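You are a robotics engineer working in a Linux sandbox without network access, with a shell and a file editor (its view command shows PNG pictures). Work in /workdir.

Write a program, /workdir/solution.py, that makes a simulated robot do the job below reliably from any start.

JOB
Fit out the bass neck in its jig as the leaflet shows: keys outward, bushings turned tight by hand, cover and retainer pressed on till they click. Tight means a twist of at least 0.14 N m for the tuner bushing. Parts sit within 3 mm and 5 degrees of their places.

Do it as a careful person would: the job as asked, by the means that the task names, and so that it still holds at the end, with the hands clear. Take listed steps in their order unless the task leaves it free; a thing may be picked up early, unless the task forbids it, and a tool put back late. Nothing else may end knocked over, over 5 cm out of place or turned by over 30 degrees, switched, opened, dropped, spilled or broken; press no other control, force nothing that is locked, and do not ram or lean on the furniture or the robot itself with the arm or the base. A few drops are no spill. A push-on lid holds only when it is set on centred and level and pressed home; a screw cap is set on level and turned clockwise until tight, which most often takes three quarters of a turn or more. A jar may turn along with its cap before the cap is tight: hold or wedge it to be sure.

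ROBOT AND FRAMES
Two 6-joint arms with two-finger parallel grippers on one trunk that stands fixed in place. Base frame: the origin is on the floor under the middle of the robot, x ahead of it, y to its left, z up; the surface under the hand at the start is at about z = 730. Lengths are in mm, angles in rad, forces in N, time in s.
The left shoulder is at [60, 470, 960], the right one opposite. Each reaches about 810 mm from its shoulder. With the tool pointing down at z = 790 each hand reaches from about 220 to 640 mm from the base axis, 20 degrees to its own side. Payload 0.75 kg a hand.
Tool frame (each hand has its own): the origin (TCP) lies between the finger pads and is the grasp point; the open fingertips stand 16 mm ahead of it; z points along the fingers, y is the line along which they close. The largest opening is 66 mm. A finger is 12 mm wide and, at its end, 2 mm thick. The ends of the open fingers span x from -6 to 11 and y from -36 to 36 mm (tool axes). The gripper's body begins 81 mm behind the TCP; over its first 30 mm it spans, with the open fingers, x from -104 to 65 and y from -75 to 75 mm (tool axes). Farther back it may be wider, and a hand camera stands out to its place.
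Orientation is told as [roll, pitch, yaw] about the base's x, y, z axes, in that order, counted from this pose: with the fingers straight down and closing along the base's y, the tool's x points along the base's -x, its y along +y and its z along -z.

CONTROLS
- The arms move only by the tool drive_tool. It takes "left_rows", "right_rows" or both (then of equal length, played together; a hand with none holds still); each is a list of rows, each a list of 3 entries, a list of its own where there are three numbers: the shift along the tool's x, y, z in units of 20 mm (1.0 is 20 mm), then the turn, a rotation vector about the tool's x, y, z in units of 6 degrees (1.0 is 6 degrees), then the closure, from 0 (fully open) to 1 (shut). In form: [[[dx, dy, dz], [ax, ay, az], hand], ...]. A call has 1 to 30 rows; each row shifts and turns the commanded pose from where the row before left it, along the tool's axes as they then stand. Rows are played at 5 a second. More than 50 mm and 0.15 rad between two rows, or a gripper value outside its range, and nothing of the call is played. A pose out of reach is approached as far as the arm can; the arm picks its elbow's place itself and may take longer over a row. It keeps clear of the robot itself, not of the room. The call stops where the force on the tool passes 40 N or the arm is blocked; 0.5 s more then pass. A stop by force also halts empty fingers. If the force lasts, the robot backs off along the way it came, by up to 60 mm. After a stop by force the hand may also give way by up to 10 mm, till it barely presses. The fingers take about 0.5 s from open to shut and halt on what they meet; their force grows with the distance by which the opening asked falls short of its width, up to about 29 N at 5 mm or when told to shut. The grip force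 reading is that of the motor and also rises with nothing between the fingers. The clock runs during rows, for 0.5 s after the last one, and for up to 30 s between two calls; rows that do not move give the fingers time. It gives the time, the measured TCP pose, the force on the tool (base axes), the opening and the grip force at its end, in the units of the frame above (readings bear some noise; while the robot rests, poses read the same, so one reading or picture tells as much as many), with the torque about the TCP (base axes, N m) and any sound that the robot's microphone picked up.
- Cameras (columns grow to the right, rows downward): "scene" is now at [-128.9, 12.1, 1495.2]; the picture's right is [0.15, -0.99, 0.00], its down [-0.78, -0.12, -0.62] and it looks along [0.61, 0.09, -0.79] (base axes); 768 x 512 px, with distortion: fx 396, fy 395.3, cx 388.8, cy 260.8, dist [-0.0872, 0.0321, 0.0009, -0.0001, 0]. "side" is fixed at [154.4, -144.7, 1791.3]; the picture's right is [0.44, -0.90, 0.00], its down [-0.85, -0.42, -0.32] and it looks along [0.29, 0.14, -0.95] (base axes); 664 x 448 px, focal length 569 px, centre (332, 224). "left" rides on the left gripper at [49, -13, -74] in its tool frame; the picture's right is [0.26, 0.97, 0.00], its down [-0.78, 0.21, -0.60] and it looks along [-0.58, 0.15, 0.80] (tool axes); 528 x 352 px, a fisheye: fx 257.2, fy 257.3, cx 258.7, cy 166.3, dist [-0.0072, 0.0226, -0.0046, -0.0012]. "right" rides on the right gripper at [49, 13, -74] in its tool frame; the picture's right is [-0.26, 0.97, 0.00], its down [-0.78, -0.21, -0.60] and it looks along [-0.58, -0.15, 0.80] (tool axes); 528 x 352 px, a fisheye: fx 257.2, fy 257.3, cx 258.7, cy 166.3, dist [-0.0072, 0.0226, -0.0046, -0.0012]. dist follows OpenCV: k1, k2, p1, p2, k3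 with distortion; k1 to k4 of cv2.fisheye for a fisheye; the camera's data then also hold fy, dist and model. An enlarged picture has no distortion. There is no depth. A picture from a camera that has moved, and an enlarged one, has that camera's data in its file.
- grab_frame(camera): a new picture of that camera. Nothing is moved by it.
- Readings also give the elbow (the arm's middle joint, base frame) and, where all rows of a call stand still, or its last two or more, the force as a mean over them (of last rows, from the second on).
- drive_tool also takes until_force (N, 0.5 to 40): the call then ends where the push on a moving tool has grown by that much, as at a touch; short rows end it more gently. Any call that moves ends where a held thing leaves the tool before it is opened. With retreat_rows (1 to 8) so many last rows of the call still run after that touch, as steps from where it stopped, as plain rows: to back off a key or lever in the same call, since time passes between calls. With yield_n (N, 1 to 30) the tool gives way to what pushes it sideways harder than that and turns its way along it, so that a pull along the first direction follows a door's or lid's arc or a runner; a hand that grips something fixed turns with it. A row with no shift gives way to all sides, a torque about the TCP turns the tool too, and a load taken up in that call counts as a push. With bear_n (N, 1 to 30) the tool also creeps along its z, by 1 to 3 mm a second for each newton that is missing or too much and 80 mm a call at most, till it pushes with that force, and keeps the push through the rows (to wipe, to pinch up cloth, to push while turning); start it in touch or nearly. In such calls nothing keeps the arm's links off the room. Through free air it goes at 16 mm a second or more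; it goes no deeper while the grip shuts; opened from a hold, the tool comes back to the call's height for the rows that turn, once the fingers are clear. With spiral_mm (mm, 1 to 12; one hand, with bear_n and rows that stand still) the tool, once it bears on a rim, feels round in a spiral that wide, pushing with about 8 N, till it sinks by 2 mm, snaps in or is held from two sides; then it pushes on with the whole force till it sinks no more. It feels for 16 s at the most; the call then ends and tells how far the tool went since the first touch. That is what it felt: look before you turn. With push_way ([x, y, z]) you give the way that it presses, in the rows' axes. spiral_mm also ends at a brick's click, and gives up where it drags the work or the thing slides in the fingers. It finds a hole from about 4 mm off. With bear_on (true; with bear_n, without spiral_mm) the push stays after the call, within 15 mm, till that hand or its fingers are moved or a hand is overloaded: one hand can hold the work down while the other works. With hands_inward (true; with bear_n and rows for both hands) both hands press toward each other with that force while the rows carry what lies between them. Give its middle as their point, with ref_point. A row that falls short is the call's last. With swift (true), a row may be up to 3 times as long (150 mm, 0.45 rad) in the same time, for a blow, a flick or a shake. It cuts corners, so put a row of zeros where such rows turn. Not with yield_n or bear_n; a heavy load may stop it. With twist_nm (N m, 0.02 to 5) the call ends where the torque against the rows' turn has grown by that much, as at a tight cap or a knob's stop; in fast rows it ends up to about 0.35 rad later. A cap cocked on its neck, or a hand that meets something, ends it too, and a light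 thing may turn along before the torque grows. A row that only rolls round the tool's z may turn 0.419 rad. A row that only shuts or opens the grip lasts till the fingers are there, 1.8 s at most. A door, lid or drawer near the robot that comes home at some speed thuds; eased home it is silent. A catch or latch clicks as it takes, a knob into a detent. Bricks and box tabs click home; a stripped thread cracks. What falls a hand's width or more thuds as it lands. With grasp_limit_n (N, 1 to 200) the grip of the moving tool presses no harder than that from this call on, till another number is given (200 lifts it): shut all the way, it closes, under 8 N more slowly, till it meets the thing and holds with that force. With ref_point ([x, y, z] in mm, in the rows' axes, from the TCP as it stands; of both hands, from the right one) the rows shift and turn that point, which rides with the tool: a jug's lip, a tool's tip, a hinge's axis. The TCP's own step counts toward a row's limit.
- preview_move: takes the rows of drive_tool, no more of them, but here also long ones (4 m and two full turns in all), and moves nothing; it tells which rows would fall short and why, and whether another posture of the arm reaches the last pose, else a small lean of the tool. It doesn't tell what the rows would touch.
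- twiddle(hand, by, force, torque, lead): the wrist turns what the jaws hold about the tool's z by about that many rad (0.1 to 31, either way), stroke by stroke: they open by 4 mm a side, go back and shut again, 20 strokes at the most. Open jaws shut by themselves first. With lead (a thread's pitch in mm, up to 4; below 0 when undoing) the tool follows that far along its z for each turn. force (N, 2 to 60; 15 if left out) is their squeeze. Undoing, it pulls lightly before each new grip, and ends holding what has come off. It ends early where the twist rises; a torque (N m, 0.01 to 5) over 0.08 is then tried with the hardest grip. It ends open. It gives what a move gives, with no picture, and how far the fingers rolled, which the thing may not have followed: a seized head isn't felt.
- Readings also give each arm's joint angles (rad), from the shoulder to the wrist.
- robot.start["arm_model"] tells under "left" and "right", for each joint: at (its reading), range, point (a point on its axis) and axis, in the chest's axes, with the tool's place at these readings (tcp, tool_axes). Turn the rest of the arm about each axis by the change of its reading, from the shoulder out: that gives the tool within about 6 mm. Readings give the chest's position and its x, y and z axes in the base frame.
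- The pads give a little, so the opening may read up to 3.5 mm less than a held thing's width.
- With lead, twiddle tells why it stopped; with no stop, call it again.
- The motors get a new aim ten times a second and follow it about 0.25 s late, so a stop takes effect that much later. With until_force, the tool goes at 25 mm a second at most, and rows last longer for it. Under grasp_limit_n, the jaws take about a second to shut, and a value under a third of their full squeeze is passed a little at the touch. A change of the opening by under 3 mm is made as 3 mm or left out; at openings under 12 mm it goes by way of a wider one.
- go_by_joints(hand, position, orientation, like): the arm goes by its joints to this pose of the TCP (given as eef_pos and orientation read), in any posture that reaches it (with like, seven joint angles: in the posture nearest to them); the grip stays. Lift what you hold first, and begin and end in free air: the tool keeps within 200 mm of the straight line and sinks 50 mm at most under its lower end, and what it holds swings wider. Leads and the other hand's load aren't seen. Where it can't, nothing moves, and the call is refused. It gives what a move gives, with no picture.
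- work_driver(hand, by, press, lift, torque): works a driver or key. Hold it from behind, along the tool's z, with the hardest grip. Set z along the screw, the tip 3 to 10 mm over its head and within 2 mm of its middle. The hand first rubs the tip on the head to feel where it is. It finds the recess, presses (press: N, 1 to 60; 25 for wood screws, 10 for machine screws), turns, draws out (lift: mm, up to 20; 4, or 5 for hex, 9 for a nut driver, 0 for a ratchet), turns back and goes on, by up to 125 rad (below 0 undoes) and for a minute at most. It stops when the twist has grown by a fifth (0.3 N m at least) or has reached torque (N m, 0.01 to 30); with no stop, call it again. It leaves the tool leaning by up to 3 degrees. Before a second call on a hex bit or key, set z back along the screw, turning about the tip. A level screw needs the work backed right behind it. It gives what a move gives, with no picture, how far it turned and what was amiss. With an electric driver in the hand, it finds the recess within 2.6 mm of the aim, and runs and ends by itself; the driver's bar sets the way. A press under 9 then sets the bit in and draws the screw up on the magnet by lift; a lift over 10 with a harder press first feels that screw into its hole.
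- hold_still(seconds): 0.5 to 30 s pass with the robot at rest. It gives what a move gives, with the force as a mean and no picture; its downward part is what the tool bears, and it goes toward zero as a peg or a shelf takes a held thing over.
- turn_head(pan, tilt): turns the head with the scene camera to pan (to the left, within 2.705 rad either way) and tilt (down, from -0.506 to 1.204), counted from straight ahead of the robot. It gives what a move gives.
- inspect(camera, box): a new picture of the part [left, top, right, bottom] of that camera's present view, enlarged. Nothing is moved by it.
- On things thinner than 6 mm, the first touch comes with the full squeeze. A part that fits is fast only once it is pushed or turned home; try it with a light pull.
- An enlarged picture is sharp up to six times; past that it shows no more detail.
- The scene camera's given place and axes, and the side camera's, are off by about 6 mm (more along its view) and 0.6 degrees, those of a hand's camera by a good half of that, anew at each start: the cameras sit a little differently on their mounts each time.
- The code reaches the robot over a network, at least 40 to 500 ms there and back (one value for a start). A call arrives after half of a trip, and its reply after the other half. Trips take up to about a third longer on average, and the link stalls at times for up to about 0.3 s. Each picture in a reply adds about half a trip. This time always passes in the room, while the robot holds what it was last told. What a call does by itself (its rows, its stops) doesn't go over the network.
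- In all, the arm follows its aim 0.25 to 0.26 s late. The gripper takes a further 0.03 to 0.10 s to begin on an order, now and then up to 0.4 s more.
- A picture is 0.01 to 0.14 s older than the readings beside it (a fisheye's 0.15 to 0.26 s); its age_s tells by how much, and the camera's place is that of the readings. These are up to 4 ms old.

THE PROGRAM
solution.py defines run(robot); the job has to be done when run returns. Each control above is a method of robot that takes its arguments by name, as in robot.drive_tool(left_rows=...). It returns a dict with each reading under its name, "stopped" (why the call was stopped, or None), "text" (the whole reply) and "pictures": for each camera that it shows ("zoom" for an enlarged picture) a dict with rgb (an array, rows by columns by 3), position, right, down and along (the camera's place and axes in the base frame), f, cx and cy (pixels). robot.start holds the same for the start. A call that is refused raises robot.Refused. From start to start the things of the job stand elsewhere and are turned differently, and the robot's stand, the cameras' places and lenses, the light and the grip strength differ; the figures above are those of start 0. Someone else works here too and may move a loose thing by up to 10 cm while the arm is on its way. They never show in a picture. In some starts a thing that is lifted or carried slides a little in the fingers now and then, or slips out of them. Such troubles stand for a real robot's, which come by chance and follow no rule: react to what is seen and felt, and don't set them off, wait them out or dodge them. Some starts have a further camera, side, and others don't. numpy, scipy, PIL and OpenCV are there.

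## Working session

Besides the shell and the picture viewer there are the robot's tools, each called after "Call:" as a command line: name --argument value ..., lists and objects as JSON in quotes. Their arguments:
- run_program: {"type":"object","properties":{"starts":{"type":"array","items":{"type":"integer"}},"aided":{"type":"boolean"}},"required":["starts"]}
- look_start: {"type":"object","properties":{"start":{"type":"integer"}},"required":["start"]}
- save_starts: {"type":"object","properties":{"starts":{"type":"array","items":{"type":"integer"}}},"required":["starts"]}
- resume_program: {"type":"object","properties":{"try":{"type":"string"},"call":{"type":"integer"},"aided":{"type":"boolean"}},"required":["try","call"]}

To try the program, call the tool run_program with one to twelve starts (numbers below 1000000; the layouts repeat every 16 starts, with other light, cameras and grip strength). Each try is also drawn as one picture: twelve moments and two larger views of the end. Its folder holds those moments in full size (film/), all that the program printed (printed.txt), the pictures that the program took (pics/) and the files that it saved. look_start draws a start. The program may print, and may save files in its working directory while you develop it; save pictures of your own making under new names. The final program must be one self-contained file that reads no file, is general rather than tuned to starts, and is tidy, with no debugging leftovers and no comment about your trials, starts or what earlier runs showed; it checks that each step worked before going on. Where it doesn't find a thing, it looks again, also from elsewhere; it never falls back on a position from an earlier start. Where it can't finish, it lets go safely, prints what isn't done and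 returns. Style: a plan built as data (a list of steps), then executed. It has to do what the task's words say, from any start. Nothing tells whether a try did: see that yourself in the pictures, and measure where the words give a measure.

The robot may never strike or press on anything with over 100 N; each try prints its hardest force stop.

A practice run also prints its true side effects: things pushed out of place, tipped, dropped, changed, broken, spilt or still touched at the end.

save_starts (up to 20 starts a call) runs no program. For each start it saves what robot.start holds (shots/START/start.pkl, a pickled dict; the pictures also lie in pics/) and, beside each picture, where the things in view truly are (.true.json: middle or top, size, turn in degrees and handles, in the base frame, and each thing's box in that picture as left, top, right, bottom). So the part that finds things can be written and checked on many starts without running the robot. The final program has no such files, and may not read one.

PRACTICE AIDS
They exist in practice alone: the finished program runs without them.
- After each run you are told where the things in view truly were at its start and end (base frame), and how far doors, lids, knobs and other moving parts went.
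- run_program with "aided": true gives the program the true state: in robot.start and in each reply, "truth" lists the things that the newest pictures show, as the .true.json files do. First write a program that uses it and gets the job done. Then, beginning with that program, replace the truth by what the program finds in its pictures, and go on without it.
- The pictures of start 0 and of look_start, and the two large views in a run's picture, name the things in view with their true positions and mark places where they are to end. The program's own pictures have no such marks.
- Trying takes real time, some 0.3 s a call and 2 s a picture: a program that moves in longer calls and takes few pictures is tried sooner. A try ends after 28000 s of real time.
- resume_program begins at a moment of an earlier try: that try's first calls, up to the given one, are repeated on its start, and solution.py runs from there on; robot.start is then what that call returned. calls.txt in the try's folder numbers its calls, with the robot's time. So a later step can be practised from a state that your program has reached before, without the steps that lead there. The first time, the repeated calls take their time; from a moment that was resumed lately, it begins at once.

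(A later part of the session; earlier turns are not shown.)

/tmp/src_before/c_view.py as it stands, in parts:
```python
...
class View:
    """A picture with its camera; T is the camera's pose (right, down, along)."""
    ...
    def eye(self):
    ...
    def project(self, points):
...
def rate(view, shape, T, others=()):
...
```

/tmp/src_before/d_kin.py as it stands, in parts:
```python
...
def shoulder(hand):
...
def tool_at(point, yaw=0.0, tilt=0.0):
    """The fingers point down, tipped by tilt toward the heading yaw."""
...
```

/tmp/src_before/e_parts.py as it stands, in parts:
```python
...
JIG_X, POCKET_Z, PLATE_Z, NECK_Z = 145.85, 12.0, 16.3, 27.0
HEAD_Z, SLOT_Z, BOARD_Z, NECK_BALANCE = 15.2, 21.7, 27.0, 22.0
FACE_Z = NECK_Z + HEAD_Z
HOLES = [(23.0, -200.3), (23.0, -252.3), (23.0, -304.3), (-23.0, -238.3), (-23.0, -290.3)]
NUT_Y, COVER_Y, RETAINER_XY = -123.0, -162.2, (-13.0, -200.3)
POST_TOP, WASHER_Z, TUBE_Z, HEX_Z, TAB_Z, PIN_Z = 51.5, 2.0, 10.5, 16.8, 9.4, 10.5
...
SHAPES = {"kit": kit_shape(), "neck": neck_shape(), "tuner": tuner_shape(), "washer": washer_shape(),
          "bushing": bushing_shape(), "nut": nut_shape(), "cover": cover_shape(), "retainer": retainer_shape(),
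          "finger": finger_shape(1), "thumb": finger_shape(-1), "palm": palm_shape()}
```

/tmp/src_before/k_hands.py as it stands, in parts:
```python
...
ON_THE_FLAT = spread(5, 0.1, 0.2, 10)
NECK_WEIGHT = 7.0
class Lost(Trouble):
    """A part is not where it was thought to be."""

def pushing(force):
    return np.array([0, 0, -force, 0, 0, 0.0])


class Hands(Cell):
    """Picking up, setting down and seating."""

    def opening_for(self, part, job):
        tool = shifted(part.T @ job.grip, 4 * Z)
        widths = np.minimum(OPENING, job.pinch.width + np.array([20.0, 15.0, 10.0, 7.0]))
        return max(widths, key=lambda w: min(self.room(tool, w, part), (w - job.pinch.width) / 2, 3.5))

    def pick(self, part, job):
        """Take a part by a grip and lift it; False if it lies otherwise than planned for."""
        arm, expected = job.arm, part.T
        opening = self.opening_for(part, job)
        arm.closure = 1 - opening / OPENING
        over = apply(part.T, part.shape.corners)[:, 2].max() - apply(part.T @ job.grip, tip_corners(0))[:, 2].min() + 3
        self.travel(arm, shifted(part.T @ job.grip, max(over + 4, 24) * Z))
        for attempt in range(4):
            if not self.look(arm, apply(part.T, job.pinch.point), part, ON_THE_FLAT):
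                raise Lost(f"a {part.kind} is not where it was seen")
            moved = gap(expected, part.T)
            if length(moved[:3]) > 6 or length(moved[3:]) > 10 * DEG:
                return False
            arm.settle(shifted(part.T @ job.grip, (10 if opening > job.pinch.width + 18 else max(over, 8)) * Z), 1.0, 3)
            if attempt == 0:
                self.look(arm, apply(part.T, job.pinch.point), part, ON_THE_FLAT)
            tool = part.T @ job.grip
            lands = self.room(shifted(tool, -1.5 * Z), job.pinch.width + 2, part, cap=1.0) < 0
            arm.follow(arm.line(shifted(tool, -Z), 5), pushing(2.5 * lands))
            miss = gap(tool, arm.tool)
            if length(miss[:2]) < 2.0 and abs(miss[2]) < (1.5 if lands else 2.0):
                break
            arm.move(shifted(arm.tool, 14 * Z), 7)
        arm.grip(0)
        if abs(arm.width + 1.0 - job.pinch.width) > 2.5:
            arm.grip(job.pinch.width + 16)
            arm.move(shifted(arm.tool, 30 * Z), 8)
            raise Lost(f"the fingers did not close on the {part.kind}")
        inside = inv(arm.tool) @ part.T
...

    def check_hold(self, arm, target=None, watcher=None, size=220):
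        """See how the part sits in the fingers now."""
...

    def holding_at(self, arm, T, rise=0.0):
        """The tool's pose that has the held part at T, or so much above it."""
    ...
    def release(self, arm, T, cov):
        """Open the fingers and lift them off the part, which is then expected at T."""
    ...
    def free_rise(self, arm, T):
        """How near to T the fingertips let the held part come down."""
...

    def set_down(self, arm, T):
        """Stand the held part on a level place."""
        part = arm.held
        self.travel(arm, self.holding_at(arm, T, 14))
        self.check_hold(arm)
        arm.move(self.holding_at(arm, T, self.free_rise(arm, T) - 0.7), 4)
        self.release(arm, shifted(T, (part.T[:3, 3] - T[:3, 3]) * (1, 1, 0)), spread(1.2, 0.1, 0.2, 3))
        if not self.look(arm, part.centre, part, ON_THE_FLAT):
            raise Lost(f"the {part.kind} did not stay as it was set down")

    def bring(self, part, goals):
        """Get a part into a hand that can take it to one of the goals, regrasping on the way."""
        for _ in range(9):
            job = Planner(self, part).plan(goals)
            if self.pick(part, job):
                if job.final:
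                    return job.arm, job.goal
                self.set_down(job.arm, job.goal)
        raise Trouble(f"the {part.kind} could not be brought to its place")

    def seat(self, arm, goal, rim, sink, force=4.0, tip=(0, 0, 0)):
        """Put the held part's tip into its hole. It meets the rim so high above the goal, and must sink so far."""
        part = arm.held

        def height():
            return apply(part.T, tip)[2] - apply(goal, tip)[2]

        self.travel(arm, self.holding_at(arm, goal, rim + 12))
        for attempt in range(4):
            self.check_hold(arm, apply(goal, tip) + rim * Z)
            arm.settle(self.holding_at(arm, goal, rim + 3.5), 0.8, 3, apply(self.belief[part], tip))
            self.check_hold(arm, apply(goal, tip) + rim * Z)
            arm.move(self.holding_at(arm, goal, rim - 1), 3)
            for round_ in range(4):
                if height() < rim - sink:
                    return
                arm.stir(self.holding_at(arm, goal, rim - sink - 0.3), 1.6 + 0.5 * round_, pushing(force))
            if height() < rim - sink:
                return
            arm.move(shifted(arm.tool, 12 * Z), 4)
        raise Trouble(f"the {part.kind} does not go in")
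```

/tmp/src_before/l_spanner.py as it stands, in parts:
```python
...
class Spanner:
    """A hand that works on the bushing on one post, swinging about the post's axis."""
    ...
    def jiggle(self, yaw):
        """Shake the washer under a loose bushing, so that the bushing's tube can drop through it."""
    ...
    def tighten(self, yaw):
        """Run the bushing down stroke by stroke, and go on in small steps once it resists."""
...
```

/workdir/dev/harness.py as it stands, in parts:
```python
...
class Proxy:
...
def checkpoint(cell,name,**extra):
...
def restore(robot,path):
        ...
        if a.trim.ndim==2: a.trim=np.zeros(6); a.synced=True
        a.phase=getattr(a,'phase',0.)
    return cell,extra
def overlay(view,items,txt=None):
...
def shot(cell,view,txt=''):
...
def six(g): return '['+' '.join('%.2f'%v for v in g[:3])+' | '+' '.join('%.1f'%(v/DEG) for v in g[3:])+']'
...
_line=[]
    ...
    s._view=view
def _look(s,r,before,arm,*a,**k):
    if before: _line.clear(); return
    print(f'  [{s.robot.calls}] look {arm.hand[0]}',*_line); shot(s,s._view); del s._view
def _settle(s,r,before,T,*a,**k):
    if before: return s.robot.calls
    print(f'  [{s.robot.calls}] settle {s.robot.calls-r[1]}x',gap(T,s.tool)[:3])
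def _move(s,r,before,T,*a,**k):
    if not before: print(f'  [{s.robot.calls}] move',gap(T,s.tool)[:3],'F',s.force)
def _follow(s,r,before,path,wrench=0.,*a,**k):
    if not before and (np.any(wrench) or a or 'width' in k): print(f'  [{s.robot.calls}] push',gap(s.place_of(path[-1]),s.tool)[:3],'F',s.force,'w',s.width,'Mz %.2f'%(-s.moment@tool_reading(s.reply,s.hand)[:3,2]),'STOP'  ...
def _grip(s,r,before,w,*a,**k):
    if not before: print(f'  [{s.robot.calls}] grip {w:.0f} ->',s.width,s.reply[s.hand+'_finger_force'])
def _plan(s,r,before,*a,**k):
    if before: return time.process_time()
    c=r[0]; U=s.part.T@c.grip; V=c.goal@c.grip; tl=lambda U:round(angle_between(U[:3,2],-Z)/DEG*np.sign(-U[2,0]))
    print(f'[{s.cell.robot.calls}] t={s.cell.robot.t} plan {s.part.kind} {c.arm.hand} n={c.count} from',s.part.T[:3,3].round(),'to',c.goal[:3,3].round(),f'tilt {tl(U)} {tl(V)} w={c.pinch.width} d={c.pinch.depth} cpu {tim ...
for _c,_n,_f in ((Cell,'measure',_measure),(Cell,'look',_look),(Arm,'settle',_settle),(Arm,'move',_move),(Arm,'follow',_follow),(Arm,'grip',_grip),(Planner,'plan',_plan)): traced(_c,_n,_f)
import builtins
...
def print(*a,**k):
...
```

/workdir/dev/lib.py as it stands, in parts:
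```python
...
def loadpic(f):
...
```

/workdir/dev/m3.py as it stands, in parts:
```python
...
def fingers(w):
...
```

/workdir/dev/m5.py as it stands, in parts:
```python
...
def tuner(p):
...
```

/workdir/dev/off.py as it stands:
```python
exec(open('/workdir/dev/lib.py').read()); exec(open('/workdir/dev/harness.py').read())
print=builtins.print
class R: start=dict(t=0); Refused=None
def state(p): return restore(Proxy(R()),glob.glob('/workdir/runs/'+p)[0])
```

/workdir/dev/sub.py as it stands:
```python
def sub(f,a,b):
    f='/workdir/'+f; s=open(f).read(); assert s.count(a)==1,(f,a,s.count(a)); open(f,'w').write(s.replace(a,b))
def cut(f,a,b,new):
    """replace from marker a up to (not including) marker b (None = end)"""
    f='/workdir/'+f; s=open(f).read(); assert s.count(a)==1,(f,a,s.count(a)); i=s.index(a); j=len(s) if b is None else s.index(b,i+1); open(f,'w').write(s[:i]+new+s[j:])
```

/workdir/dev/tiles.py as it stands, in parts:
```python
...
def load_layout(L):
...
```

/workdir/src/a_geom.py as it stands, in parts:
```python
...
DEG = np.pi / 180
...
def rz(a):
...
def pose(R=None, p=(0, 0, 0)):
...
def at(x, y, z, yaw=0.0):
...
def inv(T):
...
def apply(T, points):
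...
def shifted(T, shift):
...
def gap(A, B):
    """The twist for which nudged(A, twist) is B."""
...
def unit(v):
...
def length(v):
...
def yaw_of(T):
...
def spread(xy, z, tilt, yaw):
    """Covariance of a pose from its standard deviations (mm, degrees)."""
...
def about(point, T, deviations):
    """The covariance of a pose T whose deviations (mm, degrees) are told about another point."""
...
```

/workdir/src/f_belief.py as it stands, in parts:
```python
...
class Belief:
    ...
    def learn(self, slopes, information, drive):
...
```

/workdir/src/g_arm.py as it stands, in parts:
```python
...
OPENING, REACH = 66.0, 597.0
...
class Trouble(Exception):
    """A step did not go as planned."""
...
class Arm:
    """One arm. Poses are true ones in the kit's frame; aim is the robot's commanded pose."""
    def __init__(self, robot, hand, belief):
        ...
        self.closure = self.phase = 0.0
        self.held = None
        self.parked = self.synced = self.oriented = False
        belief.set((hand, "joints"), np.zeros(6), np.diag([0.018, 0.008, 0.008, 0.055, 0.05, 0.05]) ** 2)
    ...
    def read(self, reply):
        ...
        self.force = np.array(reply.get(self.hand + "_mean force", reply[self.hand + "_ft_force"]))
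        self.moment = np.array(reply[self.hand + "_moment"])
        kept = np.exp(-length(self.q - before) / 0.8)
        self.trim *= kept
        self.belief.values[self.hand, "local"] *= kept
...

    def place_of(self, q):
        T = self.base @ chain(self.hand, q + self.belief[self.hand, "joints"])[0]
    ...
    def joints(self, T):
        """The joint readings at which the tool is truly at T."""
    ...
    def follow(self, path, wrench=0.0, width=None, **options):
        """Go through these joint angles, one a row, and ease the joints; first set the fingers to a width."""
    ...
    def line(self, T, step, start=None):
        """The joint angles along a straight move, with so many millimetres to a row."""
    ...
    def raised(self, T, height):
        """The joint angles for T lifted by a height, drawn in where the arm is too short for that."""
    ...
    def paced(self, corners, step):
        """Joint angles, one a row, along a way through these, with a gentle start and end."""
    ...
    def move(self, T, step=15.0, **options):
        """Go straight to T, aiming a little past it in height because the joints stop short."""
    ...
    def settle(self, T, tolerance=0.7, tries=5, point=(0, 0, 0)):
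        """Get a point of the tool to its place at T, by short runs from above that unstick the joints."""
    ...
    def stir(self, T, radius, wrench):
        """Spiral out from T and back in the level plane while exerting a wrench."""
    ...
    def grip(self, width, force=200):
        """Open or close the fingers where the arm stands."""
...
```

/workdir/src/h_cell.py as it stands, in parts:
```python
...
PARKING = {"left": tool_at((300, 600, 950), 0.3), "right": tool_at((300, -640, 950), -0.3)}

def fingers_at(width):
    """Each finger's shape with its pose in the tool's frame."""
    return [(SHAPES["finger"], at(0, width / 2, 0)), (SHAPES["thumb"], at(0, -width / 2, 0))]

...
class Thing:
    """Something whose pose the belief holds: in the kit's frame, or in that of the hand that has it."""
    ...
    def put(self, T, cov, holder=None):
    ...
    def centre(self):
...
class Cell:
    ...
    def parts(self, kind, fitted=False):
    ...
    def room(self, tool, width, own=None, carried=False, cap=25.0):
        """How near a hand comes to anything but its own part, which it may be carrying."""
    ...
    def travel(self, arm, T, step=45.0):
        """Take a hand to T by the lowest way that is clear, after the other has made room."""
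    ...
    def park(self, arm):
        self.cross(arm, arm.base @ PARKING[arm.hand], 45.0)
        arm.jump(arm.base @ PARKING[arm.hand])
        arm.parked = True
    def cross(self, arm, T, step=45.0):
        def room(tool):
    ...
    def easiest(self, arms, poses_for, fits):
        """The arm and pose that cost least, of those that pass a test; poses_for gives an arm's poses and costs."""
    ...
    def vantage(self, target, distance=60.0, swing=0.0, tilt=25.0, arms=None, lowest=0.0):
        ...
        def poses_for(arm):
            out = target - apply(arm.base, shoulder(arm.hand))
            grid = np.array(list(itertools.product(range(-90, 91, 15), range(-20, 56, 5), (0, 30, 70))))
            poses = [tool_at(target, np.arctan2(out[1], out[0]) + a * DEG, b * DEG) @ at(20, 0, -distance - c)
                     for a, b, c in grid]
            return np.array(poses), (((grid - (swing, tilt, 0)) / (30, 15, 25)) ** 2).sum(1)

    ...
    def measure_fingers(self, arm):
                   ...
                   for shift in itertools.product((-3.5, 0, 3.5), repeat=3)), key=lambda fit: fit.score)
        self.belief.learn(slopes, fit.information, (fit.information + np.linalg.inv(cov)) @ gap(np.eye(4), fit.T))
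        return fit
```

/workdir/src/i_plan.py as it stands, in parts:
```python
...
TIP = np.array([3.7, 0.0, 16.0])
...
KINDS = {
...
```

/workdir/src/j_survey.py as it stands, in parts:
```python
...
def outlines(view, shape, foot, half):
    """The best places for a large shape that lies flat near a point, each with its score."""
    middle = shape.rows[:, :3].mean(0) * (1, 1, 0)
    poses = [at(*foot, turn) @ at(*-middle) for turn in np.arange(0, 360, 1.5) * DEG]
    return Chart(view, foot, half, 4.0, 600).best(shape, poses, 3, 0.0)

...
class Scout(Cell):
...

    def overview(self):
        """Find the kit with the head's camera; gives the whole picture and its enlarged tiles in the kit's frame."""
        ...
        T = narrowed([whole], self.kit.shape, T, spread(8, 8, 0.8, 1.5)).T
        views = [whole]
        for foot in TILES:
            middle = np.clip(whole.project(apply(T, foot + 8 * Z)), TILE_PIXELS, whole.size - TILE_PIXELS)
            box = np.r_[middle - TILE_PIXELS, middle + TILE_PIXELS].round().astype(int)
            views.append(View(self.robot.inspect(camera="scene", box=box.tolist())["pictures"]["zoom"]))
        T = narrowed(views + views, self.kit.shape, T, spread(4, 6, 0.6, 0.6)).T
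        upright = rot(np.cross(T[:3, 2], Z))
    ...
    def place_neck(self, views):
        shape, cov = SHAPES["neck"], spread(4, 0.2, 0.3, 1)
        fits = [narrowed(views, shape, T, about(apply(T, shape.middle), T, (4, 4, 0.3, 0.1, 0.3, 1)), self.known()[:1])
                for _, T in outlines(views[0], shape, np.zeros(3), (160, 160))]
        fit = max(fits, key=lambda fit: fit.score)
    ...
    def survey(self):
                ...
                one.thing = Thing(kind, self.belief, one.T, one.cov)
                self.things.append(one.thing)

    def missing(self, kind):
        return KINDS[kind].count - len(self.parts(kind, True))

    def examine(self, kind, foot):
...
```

```bash
cd /workdir; cat > /tmp/ed.py <<'EOF'
exec(open('/workdir/dev/sub.py').read())
sub('src/g_arm.py','''        self.moment = np.array(reply[self.hand + "_moment"])
''','''        self.moment = np.array(reply[self.hand + "_moment"])
        self.clicks += "click" in reply.get("text", "")
''')
sub('src/g_arm.py','''        self.held = None
''','''        self.held, self.clicks = None, 0
''')
sub('src/g_arm.py','''    def place_of(self''','''    def heading(self, point):
        out = point - apply(self.base, shoulder(self.hand))
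        return np.arctan2(out[1], out[0])

    def place_of(self''')
sub('src/h_cell.py','''            out = target - apply(arm.base, shoulder(arm.hand))
            grid''','''            grid''')
sub('src/h_cell.py','''            poses = [tool_at(target, np.arctan2(out[1], out[0]) + a * DEG, b * DEG) @ at(20, 0, -distance - c)
                     for a, b, c in grid]
''','''            poses = [tool_at(target, arm.heading(target) + a * DEG, b * DEG) @ at(20, 0, -distance - c) for a, b, c in grid]
''')
sub('src/h_cell.py','''        self.cross(arm, arm.base @ PARKING[arm.hand], 45.0)
''','''        if arm.oriented:
            self.cross(arm, arm.base @ PARKING[arm.hand])
''')
sub('src/h_cell.py','''        self.belief.learn(slopes, fit.information, (fit.information + np.linalg.inv(cov)) @ gap(np.eye(4), fit.T))
        return fit
''','''        self.belief.learn(slopes, fit.information, (fit.information + np.linalg.inv(cov)) @ gap(np.eye(4), fit.T))

    def orient(self, arm):
        """Learn an arm's errors by looking at the jig from many sides."""
        arm.grip(OPENING)
        self.measure_fingers(arm)
        for k, stance in enumerate(STANCES):
            view = self.visit(LANDMARKS[arm.hand], *stance, arms=[arm], size=None if k < 2 else 300)
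            arm.oriented = True
            if rate(view, self.kit.shape, self.kit.T, [(thing.shape, thing.T) for thing in self.things[1:]])[0] < 0.5:
                raise Trouble(f"the {arm.hand} hand's camera does not make out the jig")
''')
sub('src/h_cell.py','''

def fingers_at(''','''LANDMARKS = {"left": np.array([JIG_X - 30, 270, 20]), "right": np.array([JIG_X, -270, 16])}
STANCES = ((130, 0, 0), (100, 30, 10), (80, -60, 0), (70, -30, 40), (70, 60, 35), (70, 90, -10), (80, -90, 20))


def fingers_at(''')
sub('src/j_survey.py','''                self.things.append(one.thing)
''','''                self.things.append(one.thing)
        for arm in self.arms.values():
            if not arm.oriented:
                self.orient(arm)
''')
cut('src/k_hands.py','def pushing(force)','    def check_hold(','''def pushing(force):
    return np.array([0, 0, -force, 0, 0, 0.0])


def backed(tool, height):
    """A tool's pose raised in the way that keeps a part midway between its fingers."""
    return shifted(tool, height * unit(Z - tool[:3, 1] * tool[2, 1]))


class Hands(Scout):
    """Picking up, setting down and seating."""

    def opening_for(self, part, job):
        tool = backed(part.T @ job.grip, 4)
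        widths = np.minimum(OPENING, job.pinch.width + np.array([20.0, 15.0, 10.0, 7.0]))
        return max(widths, key=lambda w: min(self.room(tool, w, part), (w - job.pinch.width) / 2, 3.5))

    def pick(self, part, job):
        """Take a part by a grip and lift it; False if it lies otherwise than planned for."""
        arm, expected = job.arm, part.T
        opening = self.opening_for(part, job)
        arm.closure = 1 - opening / OPENING
        over = apply(part.T, part.shape.corners)[:, 2].max() - apply(part.T @ job.grip, tip_corners(0))[:, 2].min() + 3
        self.travel(arm, backed(part.T @ job.grip, max(over + 4, 24)))
        for attempt in range(4):
            if not self.look(arm, apply(part.T, job.pinch.point), part, ON_THE_FLAT):
                raise Lost(f"a {part.kind} is not where it was seen")
            moved = gap(expected, part.T)
            if length(moved[:3]) > 6 or length(moved[3:]) > 10 * DEG:
                return False
            arm.settle(backed(part.T @ job.grip, 10 if opening > job.pinch.width + 18 else max(over, 8)), 1.0, 3)
            if attempt == 0:
                self.look(arm, apply(part.T, job.pinch.point), part, ON_THE_FLAT)
            tool = part.T @ job.grip
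            lands = self.room(shifted(tool, -1.5 * Z), job.pinch.width + 2, part, cap=1.0) < 0
            arm.follow(arm.line(shifted(tool, -Z), 5), pushing(2.5 * lands))
            miss = gap(tool, arm.tool)
            if length(miss[:2]) < 2.0 and abs(miss[2]) < (1.5 if lands else 2.0):
                break
            arm.move(backed(arm.tool, 14), 7)
        else:
            raise Trouble(f"the fingers do not get round the {part.kind}")
        arm.grip(0)
        if abs(arm.width + 1.0 - job.pinch.width) > 2.5:
            raise Lost(f"the fingers did not close on the {part.kind}")
        inside = inv(arm.tool) @ part.T
        inside[1, 3] -= apply(inside, job.pinch.point)[1]
        part.put(inside, about(apply(inside, job.pinch.point), inside, (1, 0.3, 0.7, 0.8, 4, 3)), arm)
        arm.held, arm.job, arm.taken_at = part, job, arm.tool
        arm.load = -pushing(NECK_WEIGHT * (part.kind == "neck"))
        arm.move(shifted(arm.tool, 22 * Z), 6)
        self.check_hold(arm)
        return True

''')
cut('src/k_hands.py','    def set_down(','    def seat(','''    def set_down(self, arm, T):
        """Stand the held part on a level place, and see how it comes to rest."""
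        part = arm.held
        self.travel(arm, self.holding_at(arm, T, 14))
        self.check_hold(arm)
        foot = apply(part.T, part.shape.corners)[:, 2].min() - apply(T, part.shape.corners)[:, 2].min()
        T = shifted(T, (part.T[2, 3] - T[2, 3] - foot) * Z)
        arm.move(self.holding_at(arm, T, self.free_rise(arm, T) - 0.7), 4)
        self.release(arm, shifted(T, (part.T[:3, 3] - T[:3, 3]) * (1, 1, 0)), spread(1.2, 0.1, 0.2, 3))
        if T[2, 2] < 0.9 or not self.look(arm, part.centre, part, ON_THE_FLAT):
            part.sure = False
            self.examine(part.kind, np.r_[part.centre[:2], apply(T, part.shape.corners)[:, 2].min()])
            self.forget([part])

    def bring(self, kind, goals):
        """Get a part into a hand that can take it to one of the goals, regrasping on the way."""
        for _ in range(10):
            part = self.find(kind)
            job = Planner(self, part).plan(goals)
            if self.pick(part, job):
                if job.final:
                    return job.arm, part, job.goal
                self.set_down(job.arm, job.goal)
        raise Trouble(f"the {kind} could not be brought to its place")

    def let_go(self, arm):
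        """Put back what a hand still holds, open it and lift it clear."""
        part, arm.trim = arm.held, np.zeros(6)
        if part and arm.width > arm.job.pinch.width - 4:
            with contextlib.suppress(Trouble):
                self.travel(arm, shifted(arm.taken_at, 20 * Z), 25)
                arm.move(shifted(arm.taken_at, 0.5 * Z), 4)
        if part:
            part.put(part.T, spread(3, 1, 3, 3))
        arm.held, arm.load = None, np.zeros(6)
        arm.grip(max(arm.width, min(arm.width + 12, 40 + 26 * (part is self.neck))))
        arm.follow(arm.paced([arm.q, arm.raised(arm.tool, 40)], 10))

    def press(self, part):
        """Press on a part's top with shut fingers, harder and harder, till it clicks."""
        def poses_for(arm):
            grid = np.array(list(itertools.product(range(-90, 91, 30), range(0, 46, 5))))
            poses = [tool_at(top, arm.heading(top) + a * DEG, b * DEG) @ at(-TIP[0] - 4.6 * (b > 0), 0, -TIP[2]) for a, b in grid]
            return np.array(poses), ((grid / (90, 15)) ** 2).sum(1)

        top = apply(part.T, part.shape.corners[:, 2].max() * Z)
        arm, T = self.easiest(self.arms.values(), poses_for, lambda T: self.room(T, 0, part) > 1.5)
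        clicks, arm.closure = arm.clicks, 1.0
        self.travel(arm, shifted(T, 20 * Z))
        self.bearings(arm, top)
        arm.settle(shifted(T, 5 * Z), 0.8, 4)
        arm.move(T, 3)
        for force in (6, 12, 18, 23, 28, 32, 35):
            arm.follow([arm.joints(shifted(T, -Z))] * 2, pushing(force))
            if arm.clicks > clicks or arm.force[2] > 33:
                break
        arm.follow([arm.joints(T)] * 2)
        arm.move(shifted(T, 25 * Z), 8)
        return arm, arm.clicks > clicks

''')
EOF
python /tmp/ed.py
cat > src/m_job.py <<'EOF'
# -------------------------------------------------------------------- the job

POCKETS = [at(JIG_X + x, y, POCKET_Z, 0 if x > 0 else np.pi) for x, y in HOLES]
NECK_HOME, HEADSTOCK = at(JIG_X, 0, NECK_Z), np.array([0, -255.0, 0])


class Fitter(Hands):
    """The steps of the leaflet. Each raises Trouble unless it is seen to have worked."""

    def accept(self, arm, part, goal, shift, tilt=90):
        """Count a part as fitted once it is seen at its goal."""
        if not self.look(arm, part.centre, part, spread(3, 3, 8, 8)):
            raise Lost(f"the {part.kind} is not seen where it was put")
        miss = gap(goal, part.T)
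        if length(miss[:3]) > shift or length(miss[3:5]) > tilt * DEG:
            raise Trouble(f"the {part.kind} does not sit right")
        part.fitted = True

    def vacant(self, kind, goals):
        taken = [part.T[:2, 3] for part in self.parts(kind, True)]
        return [T for T in goals if all(length(T[:2, 3] - place) > 20 for place in taken)]

    def fit_tuner(self):
        arm, part, goal = self.bring("tuner", self.vacant("tuner", POCKETS))
        self.seat(arm, goal, PLATE_Z - POCKET_Z, 2.3)
        arm.follow(arm.line(self.holding_at(arm, goal), 2), pushing(3))
        self.release(arm, goal, spread(0.5, 1.5, 3, 1.5))
        self.accept(arm, part, goal, 1.5, 3.5)

    def fit_neck(self):
        """One hand holds the neck where it balances; the other's camera watches the holes meet the posts."""
        arm, neck, goal = self.bring("neck", [NECK_HOME])
        head, rim = apply(goal, HEADSTOCK), POCKET_Z + POST_TOP - NECK_Z
        watcher, T = self.vantage(head + 50 * Z, 70, 0, 30, [other for other in self.arms.values() if other is not arm], 45)
        watcher.closure, watcher.parked = 0.0, False
        self.cross(watcher, T)
        self.bearings(watcher, head, 300, neck)

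        def watch():
            self.check_hold(arm, apply(neck.T, HEADSTOCK + HEAD_Z * Z), watcher, 300)
            return apply(neck.T, HEADSTOCK) - head

        arm.move(self.holding_at(arm, pose(goal[:3, :3], neck.T[:3, 3] * (1, 1, 0)), NECK_Z + rim + 16), 8)
        self.check_hold(arm, size=340)
        arm.follow(arm.paced([arm.q, *arm.line(self.holding_at(arm, goal, rim + 16), 30)], 12))
        watch()
        for attempt in range(5):
            arm.settle(self.holding_at(arm, goal, rim + 7), 1.2, 3, apply(self.belief[neck], HEADSTOCK))
            if length(watch()[:2]) < 2.0:
                arm.move(self.holding_at(arm, goal, rim - 13), 3)
                if watch()[2] < rim - 5:
                    break
                arm.move(shifted(arm.tool, 24 * Z), 4)
        else:
            raise Trouble("the neck does not go over the posts")
        arm.move(self.holding_at(arm, goal, 2), 3)
        for attempt in range(6):
            if watch()[2] < 1.2:
                break
            arm.stir(self.holding_at(arm, goal), 1.5 + 0.4 * attempt, pushing(4))
        self.release(arm, goal, about(head, goal, (0.7, 0.7, 2, 0.3, 0.5, 0.1)))
        self.bearings(arm, neck.centre, 340)
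        for swing in (-70, 70, 0):
            self.visit(head + HEAD_Z * Z, 70, swing, 0, arms=[watcher], size=300)
        if max(length(apply(neck.T, end) - apply(goal, end)) / most for end, most in ((HEADSTOCK, 1.6), (290 * Y, 3.0))) > 1:
            raise Trouble("the neck does not sit right")
        neck.fitted = True

    def posts(self, kind, height, turns):
        """The poses at this height on the posts that have no part of this kind yet."""
        return self.vacant(kind, [at(*tuner.T[:2, 3], height, turn) for tuner in self.parts("tuner", True) for turn in turns])

    def slide_on(self, arm, goal, height):
        """Put the held part over its post and down to so high above the goal, as far as the fingers allow."""
        part = arm.held
        self.seat(arm, goal, POCKET_Z + POST_TOP - goal[2, 3], 3.0, 2.5)
        height = max(height, self.free_rise(arm, goal))
        for attempt in range(5):
            arm.move(self.holding_at(arm, goal, max(height, part.T[2, 3] - goal[2, 3] - 12) - 0.7), 3)
            above = part.T[2, 3] - goal[2, 3]
            if above < height + 2 + 0.5 * attempt:
                return
            if arm.force[2] > 3:
                arm.stir(self.holding_at(arm, goal, above - 2), 1.5, pushing(1))
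        raise Trouble(f"the {part.kind} sticks on its post")

    def fit_washer(self):
        arm, part, goal = self.bring("washer", self.posts("washer", FACE_Z, [0]))
        self.slide_on(arm, goal, 0.0)
        self.release(arm, goal, spread(1.0, 0.5, 1, 1))
        self.accept(arm, part, goal, 2.8)

    def height_of(self, arm, part, goal):
        """How far a bushing is seen to stand above its goal."""
        part.put(pose(rz(yaw_of(part.T)), goal[:3, 3] + 5 * Z), spread(0.4, 4, 1, 15))
        if not self.look(arm, part.centre, part):
            raise Lost("a bushing is not seen on its post")
        return part.T[2, 3] - goal[2, 3]

    def fit_bushing(self):
        arm, part, goal = self.bring("bushing", self.posts("bushing", FACE_Z + WASHER_Z - TUBE_Z, TURNS[:4]))
        self.slide_on(arm, goal, TUBE_Z + 0.5)
        self.release(arm, shifted(goal, 7.5 * Z), spread(0.4, 3, 1, 10))
        self.height_of(arm, part, goal)
        part.fitted, self.loose_bushing = True, (arm, part, goal)

    def tighten_bushing(self):
        arm, part, goal = self.loose_bushing
        spanner = Spanner(self, arm, goal)
        for _ in range(8):
            if part.T[2, 3] - goal[2, 3] < 6.5:
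                break
            spanner.jiggle(yaw_of(part.T))
            self.height_of(arm, part, goal)
        else:
            raise Trouble("a bushing does not pass its washer")
        try:
            spanner.tighten(yaw_of(part.T))
        finally:
            height = self.height_of(arm, part, goal)
        if height > 1.8:
            raise Trouble("a bushing is not down on its washer")

    def insert(self, kind, homes, rim, sink):
        """Put a part into its hole in the neck, whose rim it meets so high above its home."""
        arm, part, goal = self.bring(kind, [self.neck.T @ T for T in homes])
        self.seat(arm, goal, rim, sink)
        arm.follow(arm.line(self.holding_at(arm, goal, self.free_rise(arm, goal)), 2), pushing(3))
        self.release(arm, goal, spread(0.4, 1.5, 2, 1))
        return arm, part, goal

    def fit_nut(self):
        homes = [at(0, NUT_Y, SLOT_Z, turn) for turn in (0, np.pi)]
        self.accept(*self.insert("nut", homes, BOARD_Z - SLOT_Z, 3.5), 2.0, 4.5)

    def click_in(self, kind, home, rim):
        arm, part, goal = self.insert(kind, [home], rim, 3.0)
        if not self.look(arm, part.centre, part, spread(3, 3, 8, 8)):
            raise Lost(f"the {kind} is not seen where it was put")
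        if length(gap(goal, part.T)[:3] * (1, 1, 0.4)) > 2:
            raise Trouble(f"the {kind} is not in its hole")
        arm, clicked = self.press(part)
        if not clicked:
            raise Trouble(f"the {kind} does not click")
        part.put(goal, spread(0.4, 1, 1, 1))
        self.accept(arm, part, goal, 2.5)

    def fit_cover(self):
        self.click_in("cover", at(0, COVER_Y, HEAD_Z - TAB_Z), TAB_Z)

    def fit_retainer(self):
        self.click_in("retainer", at(*RETAINER_XY, HEAD_Z - PIN_Z), PIN_Z)
EOF
cat > /tmp/ed.py <<'EOF'
exec(open('/workdir/dev/sub.py').read())
sub('dev/harness.py','''        a.phase=getattr(a,'phase',0.)
''','''        a.phase=getattr(a,'phase',0.); a.clicks=getattr(a,'clicks',0); a.oriented=getattr(a,'oriented',True)
    if not hasattr(cell,'leads'):
        cell.leads=[]; cell.kit_place=None; cell.neck=cell.things[[t.kind for t in cell.things].index('neck')]
        for t in cell.things: t.sure=True
''')
cut('dev/harness.py','def _look(','def _settle','''def _look(s,r,before,arm,*a,**k):
    if before: _line.clear(); s._in=getattr(s,'_in',0)+1; return
    s._in-=1
    if not s._in: print(f'  [{s.robot.calls}] look {arm.hand[0]}',*_line); shot(s,s._view); del s._view
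def _examine(s,r,before,kind,foot):
    if before: return time.process_time(),s.robot.calls,list(s.things)
    new=[t for t in s.things if t not in r[1][2]]
    print(f'[{s.robot.calls}] examine {kind}',foot.round(),'->',[(t.kind,t.T[:3,3].round(1),'up',t.T[2,:3].round(2),round(yaw_of(t.T)/DEG)) for t in new],_line[-1:],f'calls {s.robot.calls-r[1][1]} cpu {time.process_time()-r[1][0]:.1f}')
    if hasattr(s,'_view'): shot(s,s._view,'examined'); del s._view
def _survey(s,r,before):
    if before: return time.process_time()
    print(f'[{s.robot.calls}] t={s.robot.t} survey cpu {time.process_time()-r[1]:.0f} neck',six(gap(np.eye(4),s.neck.T)))
    for k in LOOSE: print('    ',k,*[f'{l.worth:.0f}{"*" if l.thing else ""}@({l.foot[0]:.0f},{l.foot[1]:.0f},{l.foot[2]:.0f})' +(f't{np.degrees(np.arccos(np.clip(l.T[2,2],-1,1))):.0f}' if l.T[2,2]<.99 else '') for l in s.leads if l.kind==k])
''')
sub('dev/harness.py',"(Cell,'look',_look),","(Cell,'look',_look),(Cell,'bearings',_look),(Scout,'examine',_examine),(Scout,'survey',_survey),")
EOF
python /tmp/ed.py
cat > dev/e17.py <<'EOF'
def run(robot):
    cell,_=restore(Proxy(robot),'/workdir/runs/036_start5/state_bush.pkl')
    cell.forget(cell.parts('bushing')+cell.parts('nut'))
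    stand=Arm.stand; Arm.stand=lambda s,b:None
    place=Scout.place_kit; Scout.place_kit=lambda s,T:setattr(s,'kit_place',T)
    cell.neck.fitted=True
    cell.survey()
    checkpoint(cell,'surveyed')
    for step in (cell.fit_nut,cell.fit_cover,cell.fit_retainer):
        try: step(); print('==',step.__name__,'ok',cell.robot.t)
        except Trouble as e:
            print('!!',step.__name__,e,cell.robot.t)
            for a in cell.arms.values():
                if not a.parked: cell.let_go(a)
        checkpoint(cell,step.__name__)
EOF
dev/mk dev/e17.py
cat > /tmp/t.py <<'EOF'
exec(open('/workdir/dev/off.py').read())
for k,v in KINDS.items():
    t=time.time(); G,P=v.grips; print(k,len(G),len(v.rests),[sum(p.width==q.width and p.depth==q.depth for p in P) for q in v.pinches[:6]],round(time.time()-t,1))
cell,_=state('036_start5/state_bush.pkl')
for k,T,c,w in pickle.load(open('/workdir/dev/D5.pkl','rb')):
    if k in('cover','retainer') and w>70: cell.things.append(Thing(k,cell.belief,T,c))
import builtins
for k,h in (('nut',[at(0, NUT_Y, SLOT_Z, turn) for turn in (0, np.pi)]),('cover',[at(0, COVER_Y, HEAD_Z - TAB_Z)]),('retainer',[at(*RETAINER_XY, HEAD_Z - PIN_Z)])):
    try: Planner(cell,cell.parts(k)[0]).plan([cell.neck.T@T for T in h])
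    except Trouble as e: print(k,e)
EOF
cd /tmp; python /tmp/t.py
```

```text
neck 270 0 [270, 270, 270, 270, 270, 270] 0.8
tuner 988 24 [988, 988, 988, 988, 988, 988] 1.4
washer 3456 1 [1728, 1728] 0.1
bushing 1038 28 [432, 432, 174] 0.1
nut 288 60 [144, 144] 0.1
cover 428 72 [144, 144, 140, 144, 144, 140] 0.2
retainer 1728 24 [1728] 0.1
[671] t=0 plan nut right n=1 from [  14. -360.    0.] to [ 145. -122.   49.] tilt -10 -10 w=5 d=1.5 cpu 0.0
[671] t=0 plan cover right n=1 from [ -28. -494.   -8.] to [ 145. -162.   33.] tilt -1 0 w=31.4 d=0.6 cpu 0.3
[671] t=0 plan retainer right n=1 from [  75. -441.   -0.] to [ 132. -200.   32.] tilt 0 0 w=16 d=3.0 cpu 0.1
```

Call:
resume_program --try "036_start5" --call 671 --aided true

```text
start 5: the program crashed; ended at 1643 s after 9 calls; force stops 0; side effects: none; picture: runs/039_start5/film.png
truly, at the start (base frame, mm): bass neck middle [344.0, 45.0, 753.0], turned -90.0 degrees; bass tuner middle [626.0, 381.0, 766.0], turned 45.0 degrees; tuner washer middle [416.0, 275.0, 749.0], turned -90.0 degrees; bass tuner middle [590.0, 278.0, 766.0], turned -90.0 degrees; tuner washer middle [416.0, 219.0, 749.0], turned -90.0 degrees; bass tuner middle [590.0, 216.0, 766.0], turned -90.0 degrees; tuner washer middle [416.0, 163.0, 749.0], turned -90.0 degrees; bass tuner middle [590.0, 154.0, 766.0], turned -90.0 degrees; tuner washer middle [416.0, 107.0, 749.0], turned -90.0 degrees; bass tuner middle [590.0, 92.0, 766.0], turned -90.0 degrees; tuner washer middle [416.0, 51.0, 749.0], turned -90.0 degrees; bone nut middle [358.0, -315.0, 744.0], turned 92.0 degrees; tuner bushing middle [405.0, -327.0, 748.0], turned -4.0 degrees; tuner bushing middle [453.0, -403.0, 748.0], turned -90.0 degrees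; tuner bushing middle [504.0, -376.0, 748.0], turned 120.0 degrees; tuner bushing middle [541.0, -403.0, 748.0], turned -90.0 degrees
truly, at the end (base frame, mm): bass neck middle [490.0, 46.0, 780.0], turned -90.0 degrees; bass tuner middle [447.0, -186.0, 778.0], turned 91.0 degrees; tuner washer middle [468.0, -244.0, 783.0], turned -107.0 degrees; bass tuner middle [447.0, -237.0, 778.0], turned 89.0 degrees; tuner washer middle [469.0, -193.0, 783.0], turned 133.0 degrees; bass tuner middle [536.0, -161.0, 778.0], turned -90.0 degrees; tuner washer middle [515.0, -258.0, 783.0], turned 149.0 degrees; bass tuner middle [536.0, -213.0, 778.0], turned -91.0 degrees; tuner washer middle [514.0, -155.0, 783.0], turned -166.0 degrees; bass tuner middle [536.0, -266.0, 778.0], turned -93.0 degrees; tuner washer middle [514.0, -206.0, 783.0], turned -88.0 degrees; bone nut middle [358.0, -315.0, 744.0], turned 92.0 degrees; tuner bushing middle [515.0, -258.0, 782.0], turned -25.0 degrees; tuner bushing middle [468.0, -244.0, 782.0], turned -157.0 degrees; tuner bushing middle [504.0, -376.0, 748.0], turned 120.0 degrees; tuner bushing middle [541.0, -403.0, 748.0], turned -90.0 degrees
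Traceback (most recent call last):
  File "solution.py", line 2157, in run
    cell.survey()
    ~~~~~~~~~~~^^
  File "solution.py", line 2108, in g
    pre=show(s,None,True,*a,**k); r=f(s,*a,**k); show(s,(r,pre),False,*a,**k); return r
                                    ~^^^^^^^^^^
  File "solution.py", line 1544, in survey
    views = self.overview()
  File "solution.py", line 1503, in overview
    raise Trouble("the jig is not seen")
<run_path>.Trouble: the jig is not seen
```

```bash
cd /workdir; cat > /tmp/ed.py <<'EOF'
exec(open('/workdir/dev/sub.py').read())
cut('src/j_survey.py','    def overview(self)','        views = [whole]','''    def kit_fit(self, views, T, cov):
        return narrowed(views, self.kit.shape, T, cov, [(shape, T @ place) for shape, place in self.known()[1:]])

    def overview(self):
        """Find the kit with the head's camera; gives the whole picture and its enlarged tiles in the kit's frame."""
        anchor = self.neck if self.neck and self.neck.fitted else self.kit
        for pan, tilt in ((0.0, 0.95), (0.3, 0.85), (-0.3, 0.85)):
            self.robot.turn_head(pan=pan, tilt=tilt)
            whole = View(self.robot.grab_frame(camera="scene")["pictures"]["scene"])
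            places = outlines(whole, anchor.shape, np.array([500, 0, MAT_HEIGHT + anchor.T[2, 3]]), (350, 450))
            fit = max((self.kit_fit([whole], T @ inv(anchor.T), spread(8, 8, 0.8, 1.5)) for T in places),
                      key=lambda fit: fit.score)
            if fit.score > 0.5:
                break
        else:
            raise Trouble("the jig is not seen")
''')
sub('src/j_survey.py','whole.project(apply(T, foot + 8 * Z))','whole.project(apply(fit.T, foot + 8 * Z))')
sub('src/j_survey.py','T = narrowed(views + views, self.kit.shape, T, spread(4, 6, 0.6, 0.6)).T','T = self.kit_fit(views + views, fit.T, spread(4, 6, 0.6, 0.6)).T')
sub('src/j_survey.py','near a point, each with its score."""\n    middle','near a point."""\n    middle')
sub('src/j_survey.py','return Chart(view, foot, half, 4.0, 600).best(shape, poses, 3, 0.0)','return [T for _, T in Chart(view, foot, half, 4.0, 600).best(shape, poses, 3, 0.0)]')
sub('src/j_survey.py','for _, T in outlines(views[0]','for T in outlines(views[0]')
sub('src/j_survey.py','''        shape, cov = SHAPES["neck"], spread(4, 0.2, 0.3, 1)
''','''        shape = SHAPES["neck"]
''')
EOF
python /tmp/ed.py; cat > /tmp/t.py <<'EOF'
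exec(open('/workdir/dev/off.py').read())
cell,_=state('036_start5/state_bush.pkl')
for f in sorted(glob.glob('/workdir/runs/039_start5/pics/*scene.png'))[-6:]:
    whole=View(loadpic(f))
    for anchor in (cell.neck,cell.kit):
        t=time.time()
        places = outlines(whole, anchor.shape, np.array([500, 0, MAT_HEIGHT + anchor.T[2, 3]]), (350, 450))
        fits=[cell.kit_fit([whole], T @ inv(anchor.T), spread(8, 8, 0.8, 1.5)) for T in places]
        print(f[-14:],anchor.kind,[(round(f.score,2),f.T[:3,3].round(),round(yaw_of(f.T)/DEG)) for f in fits],round(time.time()-t,1))
exec(open('/workdir/dev/tiles.py').read())
cell.things=cell.things[:1]
for L in range(16):
    n,truth,whole,tiles=load_layout(L)
    places = outlines(whole, cell.kit.shape, np.array([500, 0, MAT_HEIGHT]), (350, 450))
    fits=[cell.kit_fit([whole], T, spread(8, 8, 0.8, 1.5)) for T in places]
    print(L,n,[(round(f.score,2),f.T[:3,3].round(),round(yaw_of(f.T)/DEG)) for f in fits])
EOF
cd /tmp; python /tmp/t.py | sed 's/np.float64//g; s/array//g'
```

```text
/750_scene.png neck [((0.6), ([350.,  43., 745.]), 0), ((0.33), ([661., -90., 740.]), -177), ((0.32), ([359., -30., 740.]), 0)] 1.4
/750_scene.png kit [((0.62), ([350.,  43., 744.]), 0), ((0.33), ([300.,  43., 740.]), 0), ((0.24), ([426.,  47., 740.]), -1)] 2.8
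/752_scene.png neck [((0.64), ([350.,  45., 745.]), 0), ((0.21), ([355., 118., 740.]), 0), ((0.26), ([365., -58., 740.]), 1)] 1.4
/752_scene.png kit [((0.67), ([351.,  46., 746.]), 0), ((0.3), ([300.,  43., 740.]), 0), ((0.17), ([440.,  43., 740.]), 0)] 2.9
/754_scene.png neck [((0.65), ([351.,  42., 746.]), 0), ((0.24), ([355., 114., 740.]), 0), ((0.05), ([ 174., -305.,  740.]), -48)] 1.4
/754_scene.png kit [((0.65), ([351.,  42., 747.]), 0), ((0.25), ([701., -98., 740.]), -174), ((0.19), ([653.,  17., 740.]), 174)] 3.0
0 [394.0, 95.0] [((0.81), ([397.,  91., 745.]), -1), ((0.21), ([262.,  95., 740.]), -2), ((0.15), ([525., -35., 740.]), 171)]
1 [295.0, -5.0] [((0.73), ([291.,  -2., 729.]), 0), ((0.22), ([146.,   7., 740.]), -2), ((0.18), ([ 425., -151.,  740.]), 177)]
2 [294.0, -5.0] [((0.72), ([307.,  -7., 743.]), 0), ((0.21), ([166.,   3., 740.]), -2), ((0.17), ([259.,  -5., 740.]), -3)]
3 [294.0, 145.0] [((0.76), ([300., 149., 742.]), 0), ((0.25), ([384., 147., 740.]), 0), ((0.19), ([254., 151., 740.]), -2)]
4 [444.0, 96.0] [((0.77), ([447., 102., 741.]), 0), ((0.3), ([306., 103., 740.]), -2), ((0.16), ([403.,  16., 740.]), 12)]
5 [344.0, 45.0] [((0.77), ([347.,  49., 744.]), 0), ((0.23), ([214.,  59., 740.]), -2), ((0.16), ([473., -79., 740.]), 171)]
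6 [344.0, 145.0] [((0.79), ([341., 142., 731.]), 0), ((0.27), ([265., 130., 740.]), 3), ((0.15), ([467.,  81., 740.]), 172)]
7 [394.0, 46.0] [((0.76), ([397.,  53., 739.]), 0), ((0.21), ([347.,  59., 740.]), -3), ((0.21), ([254.,  67., 740.]), -2)]
8 [344.0, 195.0] [((0.78), ([337., 193., 755.]), 0), ((0.22), ([206., 203., 740.]), -2), ((0.19), ([ 790., -233.,  740.]), 92)]
9 [345.0, -5.0] [((0.77), ([355.,   1., 742.]), 0), ((0.23), ([436.,  -1., 740.]), 0), ((0.22), ([210.,  11., 740.]), -2)]
10 [294.0, 95.0] [((0.74), ([293.,  89., 742.]), 0), ((0.23), ([154.,  91., 740.]), -2), ((0.17), ([445.,  25., 740.]), 177)]
11 [294.0, 145.0] [((0.79), ([295., 138., 737.]), 0), ((0.25), ([376., 139., 740.]), 0), ((0.2), ([243., 139., 740.]), -3)]
12 [444.0, 46.0] [((0.71), ([433.,  49., 741.]), 0), ((0.21), ([510.,  55., 740.]), -2), ((0.27), ([294.,  63., 740.]), -2)]
13 [344.0, 145.0] [((0.78), ([344., 149., 742.]), 0), ((0.21), ([198., 163., 740.]), -2), ((0.25), ([ 684., -368.,  740.]), -170)]
14 [344.0, 195.0] [((0.79), ([360., 206., 739.]), 0), ((0.26), ([434., 211., 740.]), -2), ((0.21), ([218., 219., 740.]), -2)]
15 [294.0, 195.0] [((0.78), ([287., 200., 736.]), 0), ((0.26), ([364., 199., 740.]), 0), ((0.2), ([198., 211., 740.]), -2)]
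```

```bash
cd /workdir; sed -i 's/            if fit.score > 0.5:\n                break//' src/j_survey.py; python - <<'EOF'
exec(open('/workdir/dev/sub.py').read())
sub('src/j_survey.py','if fit.score > 0.5:\n                break','if fit.score > 0.45:\n                break')
EOF
dev/mk dev/e17.py
```

```text
(no output)
```

Call:
resume_program --try "036_start5" --call 671 --aided true

```text
start 5: the program ran to its end; ended at 2163 s after 211 calls; force stops 1, the hardest at 42 N; side effects: none; picture: runs/040_start5/film.png
truly, at the start (base frame, mm): bass neck middle [344.0, 45.0, 753.0], turned -90.0 degrees; bass tuner middle [626.0, 381.0, 766.0], turned 45.0 degrees; tuner washer middle [416.0, 275.0, 749.0], turned -90.0 degrees; bass tuner middle [590.0, 278.0, 766.0], turned -90.0 degrees; tuner washer middle [416.0, 219.0, 749.0], turned -90.0 degrees; bass tuner middle [590.0, 216.0, 766.0], turned -90.0 degrees; tuner washer middle [416.0, 163.0, 749.0], turned -90.0 degrees; bass tuner middle [590.0, 154.0, 766.0], turned -90.0 degrees; tuner washer middle [416.0, 107.0, 749.0], turned -90.0 degrees; bass tuner middle [590.0, 92.0, 766.0], turned -90.0 degrees; tuner washer middle [416.0, 51.0, 749.0], turned -90.0 degrees; bone nut middle [358.0, -315.0, 744.0], turned 92.0 degrees; tuner bushing middle [405.0, -327.0, 748.0], turned -4.0 degrees; tuner bushing middle [453.0, -403.0, 748.0], turned -90.0 degrees; tuner bushing middle [504.0, -376.0, 748.0], turned 120.0 degrees; tuner bushing middle [541.0, -403.0, 748.0], turned -90.0 degrees
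truly, at the end (base frame, mm): bass neck middle [489.0, 46.0, 780.0], turned -90.0 degrees; bass tuner middle [446.0, -186.0, 778.0], turned 91.0 degrees; tuner washer middle [468.0, -244.0, 783.0], turned -107.0 degrees; bass tuner middle [447.0, -237.0, 778.0], turned 89.0 degrees; tuner washer middle [469.0, -193.0, 783.0], turned 133.0 degrees; bass tuner middle [535.0, -161.0, 778.0], turned -90.0 degrees; tuner washer middle [515.0, -258.0, 783.0], turned 149.0 degrees; bass tuner middle [536.0, -213.0, 778.0], turned -91.0 degrees; tuner washer middle [514.0, -155.0, 783.0], turned -166.0 degrees; bass tuner middle [536.0, -266.0, 778.0], turned -93.0 degrees; tuner washer middle [514.0, -206.0, 783.0], turned -88.0 degrees; bone nut middle [358.0, -315.0, 744.0], turned 92.0 degrees; tuner bushing middle [515.0, -258.0, 782.0], turned -25.0 degrees; tuner bushing middle [468.0, -245.0, 782.0], turned -157.0 degrees; tuner bushing middle [504.0, -376.0, 748.0], turned 120.0 degrees; tuner bushing middle [541.0, -403.0, 748.0], turned -90.0 degrees
solution.py:1474: RuntimeWarning: Mean of empty slice.
  if np.sum(taken, 0).astype(bool).mean() < 0.3:
  ret = ret.dtype.type(ret / rcount)
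== checkpoint surveyed call 700 t 1634.3
!! fit_nut no way is seen to carry the nut 2017.4
== checkpoint fit_nut call 820 t 2038.5
!! fit_cover the cover is not in its hole 2083.2
== checkpoint fit_cover call 844 t 2088.6
!! fit_retainer the right arm stopped in row 4 (right hand): the force on the tool passed its limit at 42 N (the readings are from after the stop); the commanded pose is now the measured one 2158.7
== checkpoint fit_retainer call 882 t 2162.8
```

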